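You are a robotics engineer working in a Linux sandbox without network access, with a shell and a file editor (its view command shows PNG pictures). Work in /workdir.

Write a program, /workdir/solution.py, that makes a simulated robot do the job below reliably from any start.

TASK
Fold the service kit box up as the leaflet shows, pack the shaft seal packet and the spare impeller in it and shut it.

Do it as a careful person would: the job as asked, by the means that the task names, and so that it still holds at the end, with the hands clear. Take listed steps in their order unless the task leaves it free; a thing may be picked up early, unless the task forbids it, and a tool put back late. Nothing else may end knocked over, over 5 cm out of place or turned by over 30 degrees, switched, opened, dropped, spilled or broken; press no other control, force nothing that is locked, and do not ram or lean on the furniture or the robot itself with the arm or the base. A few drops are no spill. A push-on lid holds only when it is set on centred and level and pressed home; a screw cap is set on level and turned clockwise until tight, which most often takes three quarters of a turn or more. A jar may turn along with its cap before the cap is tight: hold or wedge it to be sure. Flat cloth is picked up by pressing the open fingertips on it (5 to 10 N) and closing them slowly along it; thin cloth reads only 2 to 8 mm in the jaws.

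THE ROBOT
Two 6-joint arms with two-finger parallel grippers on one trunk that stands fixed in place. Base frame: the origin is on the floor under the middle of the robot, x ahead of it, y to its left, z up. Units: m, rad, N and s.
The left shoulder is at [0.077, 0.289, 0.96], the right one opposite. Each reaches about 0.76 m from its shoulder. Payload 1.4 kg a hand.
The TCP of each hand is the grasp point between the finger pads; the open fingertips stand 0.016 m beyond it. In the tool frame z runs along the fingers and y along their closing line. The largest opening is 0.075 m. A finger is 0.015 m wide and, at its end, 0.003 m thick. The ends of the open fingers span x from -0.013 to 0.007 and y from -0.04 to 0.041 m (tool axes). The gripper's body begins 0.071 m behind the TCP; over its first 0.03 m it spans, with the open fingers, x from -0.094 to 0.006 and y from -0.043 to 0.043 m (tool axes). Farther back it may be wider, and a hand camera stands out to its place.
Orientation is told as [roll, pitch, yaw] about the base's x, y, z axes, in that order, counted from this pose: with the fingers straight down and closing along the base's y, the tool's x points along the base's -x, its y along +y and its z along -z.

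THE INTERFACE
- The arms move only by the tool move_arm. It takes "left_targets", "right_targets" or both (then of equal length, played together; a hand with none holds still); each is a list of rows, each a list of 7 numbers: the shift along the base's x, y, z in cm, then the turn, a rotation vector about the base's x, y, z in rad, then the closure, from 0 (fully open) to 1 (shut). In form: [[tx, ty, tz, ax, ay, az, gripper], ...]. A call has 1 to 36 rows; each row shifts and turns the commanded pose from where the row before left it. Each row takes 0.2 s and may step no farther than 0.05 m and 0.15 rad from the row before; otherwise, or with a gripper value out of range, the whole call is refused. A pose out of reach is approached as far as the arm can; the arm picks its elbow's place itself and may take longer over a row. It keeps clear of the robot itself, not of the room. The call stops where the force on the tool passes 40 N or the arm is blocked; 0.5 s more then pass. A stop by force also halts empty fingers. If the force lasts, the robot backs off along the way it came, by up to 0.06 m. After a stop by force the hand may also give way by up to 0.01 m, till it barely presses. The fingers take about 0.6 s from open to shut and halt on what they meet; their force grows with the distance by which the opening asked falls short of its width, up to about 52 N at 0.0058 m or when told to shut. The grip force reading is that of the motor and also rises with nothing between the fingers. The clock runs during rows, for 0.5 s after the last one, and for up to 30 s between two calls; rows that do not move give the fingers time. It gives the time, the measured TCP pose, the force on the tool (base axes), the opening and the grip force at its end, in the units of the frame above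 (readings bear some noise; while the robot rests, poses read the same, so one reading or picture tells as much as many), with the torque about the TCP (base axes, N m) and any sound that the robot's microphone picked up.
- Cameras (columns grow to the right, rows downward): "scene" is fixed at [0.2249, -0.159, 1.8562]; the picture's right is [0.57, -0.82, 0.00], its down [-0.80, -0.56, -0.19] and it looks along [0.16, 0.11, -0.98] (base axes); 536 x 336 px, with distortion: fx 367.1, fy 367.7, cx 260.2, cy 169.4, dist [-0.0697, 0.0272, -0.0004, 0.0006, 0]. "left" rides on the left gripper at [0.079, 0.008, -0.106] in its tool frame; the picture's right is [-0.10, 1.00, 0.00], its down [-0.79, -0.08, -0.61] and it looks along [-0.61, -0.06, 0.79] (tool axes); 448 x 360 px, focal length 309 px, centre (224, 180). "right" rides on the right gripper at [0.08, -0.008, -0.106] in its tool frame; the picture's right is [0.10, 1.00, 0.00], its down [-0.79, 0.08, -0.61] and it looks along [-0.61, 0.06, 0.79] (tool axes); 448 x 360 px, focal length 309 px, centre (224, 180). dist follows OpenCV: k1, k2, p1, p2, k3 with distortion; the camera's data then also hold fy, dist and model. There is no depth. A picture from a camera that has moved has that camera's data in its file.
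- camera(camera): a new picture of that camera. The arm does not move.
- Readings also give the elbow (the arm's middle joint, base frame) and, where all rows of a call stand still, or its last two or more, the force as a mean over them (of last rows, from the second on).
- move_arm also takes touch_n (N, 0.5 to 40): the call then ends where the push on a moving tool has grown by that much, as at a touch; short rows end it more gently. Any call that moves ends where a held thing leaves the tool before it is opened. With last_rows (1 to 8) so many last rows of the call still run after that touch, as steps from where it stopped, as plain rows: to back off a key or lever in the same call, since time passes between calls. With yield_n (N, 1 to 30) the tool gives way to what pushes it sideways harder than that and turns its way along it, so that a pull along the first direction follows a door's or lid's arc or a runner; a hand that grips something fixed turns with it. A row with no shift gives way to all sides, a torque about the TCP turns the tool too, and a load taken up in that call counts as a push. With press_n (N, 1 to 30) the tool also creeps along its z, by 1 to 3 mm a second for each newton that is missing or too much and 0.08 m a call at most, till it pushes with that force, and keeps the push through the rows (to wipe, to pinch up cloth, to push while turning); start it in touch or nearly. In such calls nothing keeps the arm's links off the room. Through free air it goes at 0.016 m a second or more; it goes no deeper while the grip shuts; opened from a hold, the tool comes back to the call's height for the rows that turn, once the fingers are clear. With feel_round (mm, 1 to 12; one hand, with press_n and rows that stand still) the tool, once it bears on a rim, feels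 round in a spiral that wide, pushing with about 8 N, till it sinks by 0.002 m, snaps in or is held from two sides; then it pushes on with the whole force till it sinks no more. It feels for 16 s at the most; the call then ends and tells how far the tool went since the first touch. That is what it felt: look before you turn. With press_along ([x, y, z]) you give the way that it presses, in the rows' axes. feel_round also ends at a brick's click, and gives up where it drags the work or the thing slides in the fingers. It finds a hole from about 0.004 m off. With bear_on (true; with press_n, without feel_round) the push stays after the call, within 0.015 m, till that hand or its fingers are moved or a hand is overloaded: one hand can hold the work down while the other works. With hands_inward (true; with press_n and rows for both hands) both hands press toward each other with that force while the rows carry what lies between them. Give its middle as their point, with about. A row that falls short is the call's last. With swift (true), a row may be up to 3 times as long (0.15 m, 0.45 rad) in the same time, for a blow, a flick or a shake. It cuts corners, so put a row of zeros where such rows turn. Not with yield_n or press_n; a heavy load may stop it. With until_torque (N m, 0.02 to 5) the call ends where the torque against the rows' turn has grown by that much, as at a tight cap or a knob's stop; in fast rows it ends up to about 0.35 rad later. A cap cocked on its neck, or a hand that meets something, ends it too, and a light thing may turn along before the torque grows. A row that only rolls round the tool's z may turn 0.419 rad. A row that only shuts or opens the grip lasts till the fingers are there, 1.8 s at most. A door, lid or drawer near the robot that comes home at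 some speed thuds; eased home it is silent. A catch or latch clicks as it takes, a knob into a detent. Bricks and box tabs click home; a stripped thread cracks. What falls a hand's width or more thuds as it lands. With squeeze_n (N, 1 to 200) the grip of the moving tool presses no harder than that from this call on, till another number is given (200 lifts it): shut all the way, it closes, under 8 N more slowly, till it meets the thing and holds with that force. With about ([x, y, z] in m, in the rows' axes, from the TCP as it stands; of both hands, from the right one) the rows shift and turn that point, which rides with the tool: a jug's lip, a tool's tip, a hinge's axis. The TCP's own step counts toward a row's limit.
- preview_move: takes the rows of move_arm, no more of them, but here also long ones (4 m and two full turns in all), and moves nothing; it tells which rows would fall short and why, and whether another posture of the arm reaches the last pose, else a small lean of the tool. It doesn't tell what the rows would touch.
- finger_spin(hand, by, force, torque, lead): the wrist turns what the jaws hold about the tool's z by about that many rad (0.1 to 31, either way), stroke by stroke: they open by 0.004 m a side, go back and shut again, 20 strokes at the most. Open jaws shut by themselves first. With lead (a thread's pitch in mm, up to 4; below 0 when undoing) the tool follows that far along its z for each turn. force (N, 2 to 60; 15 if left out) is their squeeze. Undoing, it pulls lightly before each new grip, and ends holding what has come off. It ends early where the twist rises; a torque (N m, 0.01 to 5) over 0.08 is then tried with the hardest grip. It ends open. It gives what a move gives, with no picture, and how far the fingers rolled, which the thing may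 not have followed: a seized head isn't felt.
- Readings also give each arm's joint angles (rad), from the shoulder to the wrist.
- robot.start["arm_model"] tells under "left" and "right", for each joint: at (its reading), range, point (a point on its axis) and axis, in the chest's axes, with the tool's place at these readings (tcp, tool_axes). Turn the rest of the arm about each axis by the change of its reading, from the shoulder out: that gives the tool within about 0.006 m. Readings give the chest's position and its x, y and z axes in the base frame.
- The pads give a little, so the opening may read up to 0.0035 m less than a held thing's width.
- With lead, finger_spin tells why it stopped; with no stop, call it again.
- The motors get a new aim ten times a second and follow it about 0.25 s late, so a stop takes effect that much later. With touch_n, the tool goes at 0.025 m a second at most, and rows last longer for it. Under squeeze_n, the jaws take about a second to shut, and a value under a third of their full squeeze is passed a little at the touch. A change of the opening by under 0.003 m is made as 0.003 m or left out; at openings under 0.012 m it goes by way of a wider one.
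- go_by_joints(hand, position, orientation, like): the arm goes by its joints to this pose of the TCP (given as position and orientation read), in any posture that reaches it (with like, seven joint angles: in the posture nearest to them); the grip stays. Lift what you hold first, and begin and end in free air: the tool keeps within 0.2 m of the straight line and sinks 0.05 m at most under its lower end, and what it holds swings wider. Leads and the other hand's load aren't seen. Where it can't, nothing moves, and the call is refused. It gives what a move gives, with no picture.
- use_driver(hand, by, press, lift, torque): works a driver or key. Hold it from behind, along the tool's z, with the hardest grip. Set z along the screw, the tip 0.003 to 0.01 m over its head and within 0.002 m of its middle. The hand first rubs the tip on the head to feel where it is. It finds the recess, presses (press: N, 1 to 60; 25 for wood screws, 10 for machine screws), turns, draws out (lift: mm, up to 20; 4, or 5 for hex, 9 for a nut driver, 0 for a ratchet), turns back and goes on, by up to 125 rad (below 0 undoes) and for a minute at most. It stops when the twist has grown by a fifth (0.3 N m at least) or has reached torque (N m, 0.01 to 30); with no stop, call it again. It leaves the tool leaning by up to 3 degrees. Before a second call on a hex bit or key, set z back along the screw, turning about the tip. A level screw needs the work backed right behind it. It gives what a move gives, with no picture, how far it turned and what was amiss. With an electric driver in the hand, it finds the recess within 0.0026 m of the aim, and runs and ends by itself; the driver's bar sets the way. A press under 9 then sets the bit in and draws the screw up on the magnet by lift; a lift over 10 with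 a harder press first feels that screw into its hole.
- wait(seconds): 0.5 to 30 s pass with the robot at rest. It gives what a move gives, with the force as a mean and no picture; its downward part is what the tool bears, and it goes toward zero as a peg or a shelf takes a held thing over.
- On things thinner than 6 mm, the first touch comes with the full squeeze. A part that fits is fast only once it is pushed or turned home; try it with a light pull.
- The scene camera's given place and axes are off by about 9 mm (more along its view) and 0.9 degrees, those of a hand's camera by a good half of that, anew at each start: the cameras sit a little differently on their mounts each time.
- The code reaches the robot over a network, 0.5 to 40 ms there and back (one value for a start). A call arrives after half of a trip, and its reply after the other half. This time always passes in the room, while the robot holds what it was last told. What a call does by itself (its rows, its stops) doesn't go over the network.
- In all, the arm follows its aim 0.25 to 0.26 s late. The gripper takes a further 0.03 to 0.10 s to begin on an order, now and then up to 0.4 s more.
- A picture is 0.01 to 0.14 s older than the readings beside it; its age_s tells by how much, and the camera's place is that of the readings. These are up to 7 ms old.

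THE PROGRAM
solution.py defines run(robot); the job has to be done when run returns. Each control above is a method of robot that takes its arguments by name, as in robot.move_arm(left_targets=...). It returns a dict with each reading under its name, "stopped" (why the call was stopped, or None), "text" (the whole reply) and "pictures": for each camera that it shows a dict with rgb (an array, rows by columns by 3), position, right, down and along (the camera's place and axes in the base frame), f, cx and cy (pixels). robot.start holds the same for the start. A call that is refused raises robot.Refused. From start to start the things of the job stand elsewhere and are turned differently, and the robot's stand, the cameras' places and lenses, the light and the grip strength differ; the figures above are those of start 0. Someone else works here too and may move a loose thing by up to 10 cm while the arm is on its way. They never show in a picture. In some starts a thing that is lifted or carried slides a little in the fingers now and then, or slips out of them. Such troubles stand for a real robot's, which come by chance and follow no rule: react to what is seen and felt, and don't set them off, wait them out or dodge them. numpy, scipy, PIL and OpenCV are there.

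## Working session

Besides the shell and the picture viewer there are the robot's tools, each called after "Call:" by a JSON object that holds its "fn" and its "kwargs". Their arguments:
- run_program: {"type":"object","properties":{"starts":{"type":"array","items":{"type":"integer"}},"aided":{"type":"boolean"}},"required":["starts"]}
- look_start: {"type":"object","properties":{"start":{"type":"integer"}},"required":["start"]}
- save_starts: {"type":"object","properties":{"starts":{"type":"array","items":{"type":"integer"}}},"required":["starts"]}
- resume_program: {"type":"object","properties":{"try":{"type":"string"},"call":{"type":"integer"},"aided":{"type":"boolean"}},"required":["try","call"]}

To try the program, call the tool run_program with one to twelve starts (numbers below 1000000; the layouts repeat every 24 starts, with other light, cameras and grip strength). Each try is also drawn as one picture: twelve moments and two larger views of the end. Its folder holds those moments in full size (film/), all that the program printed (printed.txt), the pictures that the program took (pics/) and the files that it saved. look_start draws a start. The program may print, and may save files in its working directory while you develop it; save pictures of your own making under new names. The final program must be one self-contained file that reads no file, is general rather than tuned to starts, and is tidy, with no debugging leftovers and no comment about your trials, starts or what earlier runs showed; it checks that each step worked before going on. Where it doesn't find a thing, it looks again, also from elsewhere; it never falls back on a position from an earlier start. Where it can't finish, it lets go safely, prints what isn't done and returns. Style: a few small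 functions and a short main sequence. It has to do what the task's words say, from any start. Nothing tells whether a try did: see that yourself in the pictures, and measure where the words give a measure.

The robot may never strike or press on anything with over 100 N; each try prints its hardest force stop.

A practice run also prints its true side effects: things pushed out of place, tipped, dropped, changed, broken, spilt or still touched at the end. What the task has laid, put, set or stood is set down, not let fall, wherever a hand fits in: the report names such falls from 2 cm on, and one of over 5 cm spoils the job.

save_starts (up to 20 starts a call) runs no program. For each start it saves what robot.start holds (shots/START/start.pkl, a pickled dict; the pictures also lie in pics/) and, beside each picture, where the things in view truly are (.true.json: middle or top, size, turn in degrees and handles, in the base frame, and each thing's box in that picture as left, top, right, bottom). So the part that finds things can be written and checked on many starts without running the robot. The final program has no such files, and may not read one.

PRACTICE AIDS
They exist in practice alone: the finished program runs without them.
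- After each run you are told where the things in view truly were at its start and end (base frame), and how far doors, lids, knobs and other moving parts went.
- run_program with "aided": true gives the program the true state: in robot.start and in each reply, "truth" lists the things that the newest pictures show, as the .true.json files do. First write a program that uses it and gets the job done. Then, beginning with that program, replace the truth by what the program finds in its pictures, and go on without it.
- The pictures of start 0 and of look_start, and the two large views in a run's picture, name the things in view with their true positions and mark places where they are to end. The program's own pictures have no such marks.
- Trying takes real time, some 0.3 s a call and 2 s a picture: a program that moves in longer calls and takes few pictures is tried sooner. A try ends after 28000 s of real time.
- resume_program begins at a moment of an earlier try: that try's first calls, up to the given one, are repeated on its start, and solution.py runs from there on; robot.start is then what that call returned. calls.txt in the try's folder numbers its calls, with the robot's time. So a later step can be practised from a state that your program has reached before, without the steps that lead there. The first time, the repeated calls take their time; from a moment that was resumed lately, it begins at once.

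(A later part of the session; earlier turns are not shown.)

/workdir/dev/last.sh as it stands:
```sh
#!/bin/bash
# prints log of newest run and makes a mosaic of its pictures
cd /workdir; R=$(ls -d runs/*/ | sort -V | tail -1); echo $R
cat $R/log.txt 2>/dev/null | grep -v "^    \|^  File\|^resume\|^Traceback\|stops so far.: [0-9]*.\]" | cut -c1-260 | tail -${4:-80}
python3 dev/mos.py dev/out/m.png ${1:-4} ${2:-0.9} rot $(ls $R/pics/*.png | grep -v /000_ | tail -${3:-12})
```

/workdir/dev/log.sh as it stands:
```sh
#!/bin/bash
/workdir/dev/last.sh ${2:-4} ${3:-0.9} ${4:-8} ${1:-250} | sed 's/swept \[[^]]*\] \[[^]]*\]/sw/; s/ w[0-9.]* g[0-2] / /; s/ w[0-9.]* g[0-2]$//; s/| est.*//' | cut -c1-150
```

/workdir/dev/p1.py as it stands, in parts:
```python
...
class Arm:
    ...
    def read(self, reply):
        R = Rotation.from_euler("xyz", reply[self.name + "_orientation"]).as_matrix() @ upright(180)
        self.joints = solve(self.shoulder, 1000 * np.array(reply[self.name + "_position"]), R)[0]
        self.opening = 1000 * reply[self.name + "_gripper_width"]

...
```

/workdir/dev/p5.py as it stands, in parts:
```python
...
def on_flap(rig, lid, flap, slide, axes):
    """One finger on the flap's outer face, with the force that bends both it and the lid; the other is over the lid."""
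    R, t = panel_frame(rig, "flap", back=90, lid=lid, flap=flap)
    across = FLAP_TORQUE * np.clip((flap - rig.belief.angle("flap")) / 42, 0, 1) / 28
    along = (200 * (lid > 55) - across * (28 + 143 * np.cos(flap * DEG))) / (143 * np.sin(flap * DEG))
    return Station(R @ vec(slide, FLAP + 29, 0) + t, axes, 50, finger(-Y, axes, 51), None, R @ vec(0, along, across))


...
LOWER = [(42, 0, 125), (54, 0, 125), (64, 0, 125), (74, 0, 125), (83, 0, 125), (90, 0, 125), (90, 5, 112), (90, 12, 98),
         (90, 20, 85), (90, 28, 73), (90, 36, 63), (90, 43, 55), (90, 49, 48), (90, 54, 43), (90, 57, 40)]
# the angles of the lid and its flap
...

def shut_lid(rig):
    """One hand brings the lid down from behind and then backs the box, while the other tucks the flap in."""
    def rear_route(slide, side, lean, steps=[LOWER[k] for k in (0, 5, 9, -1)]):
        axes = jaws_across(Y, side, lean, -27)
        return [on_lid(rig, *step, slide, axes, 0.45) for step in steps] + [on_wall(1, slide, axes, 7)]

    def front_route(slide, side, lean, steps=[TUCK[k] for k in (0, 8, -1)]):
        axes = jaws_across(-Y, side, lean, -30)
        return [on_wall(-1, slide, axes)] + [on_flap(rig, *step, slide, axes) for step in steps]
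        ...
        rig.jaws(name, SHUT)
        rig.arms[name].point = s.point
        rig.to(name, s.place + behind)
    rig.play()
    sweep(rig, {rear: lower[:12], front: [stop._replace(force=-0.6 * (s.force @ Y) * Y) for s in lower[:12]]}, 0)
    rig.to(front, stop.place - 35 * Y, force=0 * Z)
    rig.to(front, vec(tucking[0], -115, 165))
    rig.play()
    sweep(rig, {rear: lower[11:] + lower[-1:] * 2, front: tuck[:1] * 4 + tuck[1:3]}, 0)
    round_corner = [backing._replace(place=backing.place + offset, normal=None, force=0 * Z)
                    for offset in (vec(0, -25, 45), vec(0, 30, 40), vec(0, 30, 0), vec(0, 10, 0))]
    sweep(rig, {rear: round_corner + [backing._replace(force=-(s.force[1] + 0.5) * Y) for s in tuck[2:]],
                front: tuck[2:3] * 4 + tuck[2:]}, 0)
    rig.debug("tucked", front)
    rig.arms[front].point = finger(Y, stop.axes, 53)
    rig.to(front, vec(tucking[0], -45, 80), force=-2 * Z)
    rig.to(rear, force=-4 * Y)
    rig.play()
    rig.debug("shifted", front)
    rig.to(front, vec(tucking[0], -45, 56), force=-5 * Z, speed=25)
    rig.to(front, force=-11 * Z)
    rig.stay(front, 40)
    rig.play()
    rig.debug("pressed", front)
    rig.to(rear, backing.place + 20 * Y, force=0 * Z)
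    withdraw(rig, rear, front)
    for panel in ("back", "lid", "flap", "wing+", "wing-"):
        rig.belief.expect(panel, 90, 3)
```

```bash
cd /workdir; dev/log.sh 60 5 0.7 15
```

```text
runs/107_start21/
527 sw r:-1,-78,43 P-0,2,-1 w0.0 g10
528 held r:-1,-78,43 P-0,2,-1 w0.0 g10
530 sw l:0,38,88 P-0,-0,-3 ld=45
530 sw r:0,-49,161 P-0,1,-2
531 sw l:0,40,80 P-0,0,-2 ld=51
531 sw r:0,-49,161 P-0,1,-2
532 sw l:1,42,73 P-0,0,-2 ld=58
532 sw r:0,-49,161 P-0,1,-2
533 sw l:1,42,72 P-0,1,-2 ld=60
533 sw r:1,-48,161 P-0,1,-2
534 sw l:1,42,73 P-0,1,-2
534 sw r:-2,-63,131 P-0,0,-0
535 sw l:-1,45,68 P-0,1,-0 fl=56 ld=64
535 sw r:-0,-72,109 P0,1,-2
536 sw l:-1,45,68 P0,1,-0
536 sw r:-0,-72,109 P0,1,-2
537 sw l:-1,45,68 P0,0,-0 ld=65
537 sw r:-0,-72,107 P0,1,-2
538 held r:-0,-72,107 P0,1,-2
539 sw l:-1,54,83 P-0,1,2
539 sw r:-0,-72,107 P-0,1,-2
540 sw l:-0,108,81 P0,1,3
540 sw r:-0,-72,107 P-0,1,-2
541 sw l:0,108,40 P-0,1,2
541 sw r:-0,-72,107 P0,1,-1
542 sw l:1,87,41 P-0,0,1
542 sw r:-0,-72,107 P-0,1,-1
543 sw l:0,72,44 P0,1,2
543 sw r:-0,-72,106 P-0,1,-0
544 sw l:1,72,45 P0,-0,2 fl=63
544 sw r:-1,-68,106 P0,2,-1
545 sw l:1,72,45 P0,-1,2 fl=72
545 sw r:-1,-66,102 P0,4,-3
546 sw l:1,72,45 P0,-2,1 fl=85 ld=67
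546 sw r:-1,-64,97 P0,5,-4
547 sw l:1,72,45 P0,-3,1 fl=97
547 sw r:-1,-60,94 P0,6,-4
548 sw l:1,73,45 P0,-3,1 fl=104 ld=71 bk=88
548 sw r:-1,-59,89 P0,6,-5
549 sw l:1,74,45 P0,-4,-0 fl=109 ld=74 bk=87
549 sw r:-1,-57,85 P0,7,-5
550 sw l:1,74,45 P0,-4,-0 fl=112 ld=77
550 sw r:-1,-56,80 P1,7,-5
551 sw l:1,74,45 P0,-4,-0 fl=115 ld=79
551 sw r:-1,-57,74 P1,6,-4
552 sw l:1,74,45 P0,-4,-0 ld=82
552 sw r:-0,-58,66 P1,5,-3
553 sw l:1,74,45 P0,-4,-0 ld=85
553 sw r:0,-59,57 P1,4,-2
554 sw l:1,74,45 P0,-4,-0 fl=110 ld=86
554 sw r:0,-60,53 P1,4,-2
555 sw l:1,74,45 P0,-4,-0
555 sw r:0,-60,51 P1,4,-1
556 sw l:1,74,45 P0,-4,-1 fl=108
556 sw r:0,-61,51 P0,4,-2
557 held r:0,-61,51 P0,4,-2
558 tucked r:0,-61,51 P0,4,-2
559 shifted r:-1,-45,78 P0,0,-2 box[427 -35 741] 17 t0 fl=101
562 pressed r:-0,-46,73 P2,2,-14 in=90 tp=89
566 == shut box[426 -34 741] 17 t0 fl=92 fe-=90 ld=85 s-=90 w-=94 w+=93 in=89 tp=90 fr=89 be-=89 bk=87 be+=89 s+=89 fe+=90 
```

```bash
cd /workdir; python3 - <<'E'
p=open('dev/p5.py').read()
a=p.index("TUCK = "); b=p.index("def shut_lid")
p=p[:a]+'''TUCK = [(40, 54), (50, 56), (56, 62), (57, 70), (58, 78), (59, 86), (60, 94), (61, 101), (62, 106), (64, 108), (67, 107),
        (70, 105), (73, 102)]


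'''+p[b:]
p=p.replace("(90, 49, 48), (90, 54, 43), (90, 57, 40)]","(90, 48, 50), (90, 52, 46)]").replace("200 * (lid > 55)","160 * (lid > 52)")
p=p.replace("rig.to(front, vec(tucking[0], -45, 80), force=-2 * Z)","rig.to(front, force=0 * Z)\n    rig.to(front, vec(tucking[0], -47, 90))").replace("vec(tucking[0], -45, 56)","vec(tucking[0], -47, 56)")
p=p.replace("front: tuck[:1] * 4 + tuck[1:3]","front: tuck[:1] * 3 + tuck[1:3]")
open('dev/p5.py','w').write(p)
E
rm dev/ck/107_start21_shut*;  python3 dev/dry.py 105_start21_move5 shut | uniq -c | head -30
```

```text
      1 left 0.92 (0, 180, 0)
      1 right 0.99 (0, 0, 0)
      2 look 1
      1 == shut 0.7
```

Call:
{"fn": "resume_program", "kwargs": {"try": "105_start21", "call": 508, "aided": true}}

```text
start 21: the program ran to its end; ended at 1130 s after 50 calls; force stops 0; side effects: kit box lid is still touched; kit box flap is still touched; kit box roll is still touched; picture: runs/108_start21/film.png
truly, at the start (base frame, m): service kit box middle [0.501, 0.055, 0.741], turned 19.0 degrees; shaft seal packet middle [0.767, -0.179, 0.749], turned -83.0 degrees; service kit box inside top [0.5, 0.056, 0.743], turned 19.0 degrees; spare impeller middle [0.632, -0.221, 0.748], turned -42.0 degrees; service kit box lid flap middle [0.407, 0.334, 0.741], turned to 0.0 degrees (shut 90.0, open 0.0); service kit box left front ear middle [0.426, -0.079, 0.741], turned to -0.0 degrees (shut 90.0, open 0.0); service kit box lid middle [0.436, 0.245, 0.741], turned to 0.0 degrees (shut 90.0, open 0.0); service kit box left side middle [0.393, 0.018, 0.741], turned to -0.0 degrees (shut 90.0, open 0.0); service kit box left lid wing middle [0.339, 0.216, 0.741], turned to 0.0 degrees (shut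 90.0, open 0.0); service kit box right lid wing middle [0.532, 0.281, 0.741], turned to 0.0 degrees (shut 90.0, open 0.0); service kit box inner wall middle [0.552, -0.1, 0.741], turned to -0.0 degrees (shut 90.0, open 0.0); service kit box wall top middle [0.543, -0.072, 0.741], turned to -0.0 degrees (shut 90.0, open 0.0); service kit box front wall middle [0.534, -0.043, 0.741], turned to -0.0 degrees (shut 90.0, open 0.0); service kit box left back ear middle [0.361, 0.116, 0.741], turned to 0.0 degrees (shut 90.0, open 0.0); service kit box back wall middle [0.468, 0.152, 0.741], turned to -0.0 degrees (shut 90.0, open 0.0); service kit box right back ear middle [0.575, 0.188, 0.741], turned to 0.0 degrees (shut 90.0, open 0.0)
truly, at the end (base frame, m): service kit box middle [0.427, -0.041, 0.741], turned 17.0 degrees; shaft seal packet middle [0.453, -0.029, 0.752], turned -164.0 degrees; service kit box inside top [0.427, -0.039, 0.743], turned 17.0 degrees; spare impeller middle [0.385, -0.049, 0.751], turned -31.0 degrees; service kit box lid flap middle [0.444, -0.098, 0.8], turned to 111.8 degrees (shut 90.0, open 0.0); service kit box wall top middle [0.448, -0.111, 0.795], turned to 85.2 degrees (shut 90.0, open 0.0); service kit box back wall middle [0.406, 0.032, 0.768], turned to 89.9 degrees (shut 90.0, open 0.0); service kit box inner wall middle [0.447, -0.108, 0.769], turned to 94.0 degrees (shut 90.0, open 0.0); service kit box lid middle [0.426, -0.035, 0.808], turned to 79.3 degrees (shut 90.0, open 0.0); service kit box front wall middle [0.449, -0.115, 0.768], turned to 89.5 degrees (shut 90.0, open 0.0); service kit box right back ear middle [0.462, 0.046, 0.769], turned to 89.6 degrees (shut 90.0, open 0.0); service kit box right front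 ear middle [0.504, -0.095, 0.769], turned to 89.6 degrees (shut 90.0, open 0.0); service kit box left back ear middle [0.351, 0.013, 0.768], turned to 89.6 degrees (shut 90.0, open 0.0); service kit box right lid wing middle [0.505, -0.019, 0.789], turned to 94.0 degrees (shut 90.0, open 0.0); service kit box left lid wing middle [0.35, -0.065, 0.789], turned to 94.1 degrees (shut 90.0, open 0.0); service kit box right side middle [0.511, -0.016, 0.768], turned to 88.9 degrees (shut 90.0, open 0.0)
truly, parts that move: service kit box lid flap turns from 90 (shut) to 0 (open) degrees: 0 at the start, 0 to 115.7 on the way, 111.8 at the end; service kit box left front ear turns from 90 (shut) to 0 (open) degrees: -0 at the start, -0 to -0 on the way, -0 at the end; service kit box lid turns from 90 (shut) to 0 (open) degrees: 0 at the start, 0 to 79.3 on the way, 79.3 at the end; service kit box left side turns from 90 (shut) to 0 (open) degrees: -0 at the start, -0 to 89.5 on the way, 89.5 at the end; service kit box left lid wing turns from 90 (shut) to 0 (open) degrees: 0 at the start, 0 to 94.1 on the way, 94.1 at the end; service kit box right lid wing turns from 90 (shut) to 0 (open) degrees: 0 at the start, 0 to 94.1 on the way, 94 at the end; service kit box inner wall turns from 90 (shut) to 0 (open) degrees: -0 at the start, -0 to 94.2 on the way, 94 at the end; service kit box wall top turns from 90 (shut) to 0 (open) degrees: -0 at the start, -0 to 85.2 on the way, 85.2 at the end
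```

```bash
cd /workdir; dev/log.sh 54 4 0.8 4 | grep -v "sw l:.*[0-9]$" | head -60;  dev/log.sh 54 4 0.8 4 | grep "sw l:.*="
```

```text
runs/108_start21/
531 sw r:2,-45,163 P-0,1,-2
532 sw r:1,-44,163 P-0,1,-1
533 sw r:-1,-60,141 P0,1,-1
534 sw r:-1,-69,121 P0,1,-2
535 sw r:-1,-69,120 P0,1,-2
536 sw r:-1,-69,120 P0,1,-2
537 held r:-1,-69,120 P0,1,-2
538 sw r:-1,-69,120 P0,1,-2
539 sw r:-1,-69,120 P0,1,-2
540 sw r:-1,-69,120 P0,1,-2
541 sw r:-1,-69,120 P0,1,-2
542 sw r:-1,-69,120 P0,1,-1
543 sw r:-1,-65,117 P1,2,-2
544 sw r:-1,-64,111 P0,4,-3
545 sw r:-1,-60,107 P1,5,-4
546 sw r:1,-46,102 P0,3,-3
547 sw r:1,-45,100 P0,3,-5
548 sw r:1,-46,97 P0,3,-6 w50.2 g3
549 sw r:1,-46,94 P0,3,-6 w50.3 g3
550 sw r:1,-46,89 P-0,2,-7 w50.4 g4
551 sw r:1,-46,85 P0,2,-7 w50.4 g5
552 sw r:1,-45,79 P-0,2,-8 w50.3 g4
553 sw r:1,-45,77 P-0,2,-8 w50.4 g4
554 sw r:1,-45,77 P-0,2,-8 w50.4 g4
555 held r:1,-45,77 P-0,2,-8 w50.4 g4
556 tucked r:1,-45,77 P-0,2,-8 w50.4 g4
557 shifted r:-0,-35,106 P0,-1,-5 w50.7 g6 box[427 -41 741] 17 t0 ld=57
   ! 558 ['stopped in row 6 (right hand): the held thing left the tool; the commanded pose is now the measured one']
p1.Stuck: a move was cut short: stopped in row 6 (right hand): the held thing left the tool; the commanded pose is now the measured one

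558 failed l:5,64,47 P0,-0,-0 r:-1,-46,74 P0,0,-0 w49.9 g2 box[427 -41 741] 17 t0 fl=112 fe-=90 ld=79 s-=90 w-=94 w+=94 in=94 tp=85 fr=90 be-=90 bk=90
531 sw l:-0,40,81 P0,-0,-2 ld=50
532 sw l:0,40,77 P-0,0,-2 ld=54
534 sw l:-0,40,77 P-0,1,0 fl=60 ld=58
535 sw l:1,41,77 P-0,0,0 fl=61
543 sw l:2,72,45 P0,-0,1 fl=70
544 sw l:2,72,45 P0,-1,1 fl=79 ld=60
545 sw l:2,72,45 P0,-2,1 fl=93
546 sw l:2,71,45 P0,-2,1 fl=104 ld=47
548 sw l:2,71,45 P0,-3,1 fl=106 ld=49
549 sw l:2,71,45 P0,-3,1 fl=108
550 sw l:2,71,45 P0,-3,1 fl=110 ld=52
551 sw l:2,71,45 P0,-3,1 ld=53
552 sw l:2,71,45 P0,-3,1 fl=115 ld=55
```

View /workdir/dev/out/m.png

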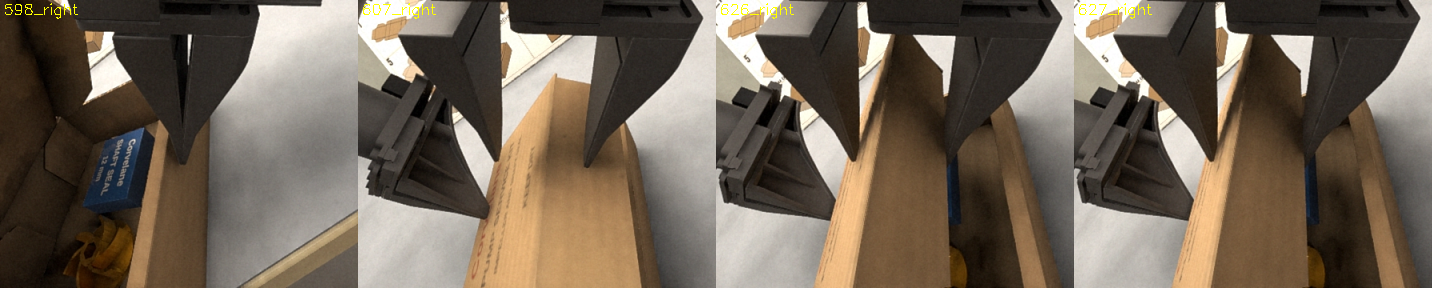

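```bash
cd /workdir; ls; wc -l dev/*.py solution.py; cat solution.py
```

```text
dev
pics
runs
shots
solution.py
start0
    85 dev/ctl.py
    12 dev/dbg.py
    60 dev/devkit.py
    29 dev/dry.py
    98 dev/exp_over.py
    32 dev/fitbody.py
    40 dev/fitguard.py
    32 dev/fitguard2.py
    92 dev/lib.py
    17 dev/mos.py
    12 dev/mosaic.py
   523 dev/p1.py
   143 dev/p1b.py
   200 dev/p2.py
   589 dev/p3.py
   485 dev/p3_071.py
   531 dev/p3_073.py
   237 dev/p3_old.py
   309 dev/p3_pinch.py
   236 dev/p3_pump.py
   280 dev/p3_two.py
   197 dev/p4.py
   148 dev/p5.py
    73 dev/plan.py
    25 dev/rect.py
    18 dev/scan.py
    24 dev/scan2.py
    22 dev/sol_055.py
    24 dev/sol_058.py
    39 dev/sol_base.py
    27 dev/sol_guard.py
    32 dev/sol_lid.py
    19 dev/t1.py
    17 dev/t10.py
    18 dev/t11.py
    15 dev/t12.py
    13 dev/t13.py
    28 dev/t14.py
    12 dev/t2.py
    21 dev/t3.py
    16 dev/t4.py
    36 dev/t5.py
    12 dev/t6.py
    19 dev/t7.py
    39 dev/t8.py
    15 dev/t9.py
    18 dev/tab.py
    51 dev/vis0.py
    34 solution.py
  5054 total
import sys; sys.path.insert(0,'/workdir/dev')
from p5 import *
from devkit import *
def dbg(g,tag,h=''):
    if tag.startswith(SNAP): g.picture(h)
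    if not tag.startswith(QUIET): show(g,tag,h[:1])
QUIET=("bear",)
SNAP=("lifted","held","tucked","pressed")
Rig.debug=dbg
def truebox(g):
    c,yaw=g.robot.box(); g.belief.x[:2]=c[:2]; g.belief.x[3]=yaw; g.use_box_frame()
def trueang(g):
    g.picture('scene')
    for n in NAMES[1:]:
        if n in g.robot.T and abs(g.robot.ang(n)-g.belief.angle(n))>1.5: g.belief.expect(n,g.robot.ang(n),2)
    g.belief.loosen(2,0.5)
def trueitem(g,n):
    t=g.robot.T[{'packet':'shaft seal packet','impeller':'spare impeller'}[n]]; return np.array(t['centre'])*1000,t['yaw'],t['tilt']
def ear4(g): pass
def maps(g):
    o=g.overview('scene'); pl=o.find_box(g.belief.origin,[g.belief.x[3]],g.belief.angles,80)[0]
    g.scene_shift=(g.belief.origin-pl)*[1,1,0]; o=g.overview('scene'); g.table,g.leaflet=o.find_furniture(g.box_cells(o.eye))
    g.items={n:(vec(550,-100,TABLE),0) for n in SIZES}
    for n in SIZES: see_item(g,n,'scene',1000)
def pack1(g): pack(g,'impeller'); print(trueitem(g,'impeller'))
def pack2(g): pack(g,'packet'); g.picture('scene'); print([(g.local(trueitem(g,n)[0]),trueitem(g,n)[1:]) for n in SIZES])
def flap(g): fold_flap(g,'flap',pins(g,LID_PLACES,{'flap':105}),105); trueang(g)
def move4(g): slide_box(g,(500,-10),35,grips(g))
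def wing1(g): fold_flap(g,'wing-',pins(g,LID_PLACES,{'wing-':138}),152); trueang(g)
def wing2(g): fold_flap(g,'wing+',pins(g,WING_HOLDS*[-1,1,1],{'wing+':138},opening=SHUT),152); trueang(g)
def back(g): push_back_up(g,lift_lid(g)); trueang(g)
def shut(g): shut_lid(g); trueang(g)
def move5(g): slide_box(g,(420,-20),15,grips(g))
def run(robot): staged(robot,Rig,[ear4,maps,pack1,pack2,flap,move4,wing1,wing2,back,move5,shut])
```

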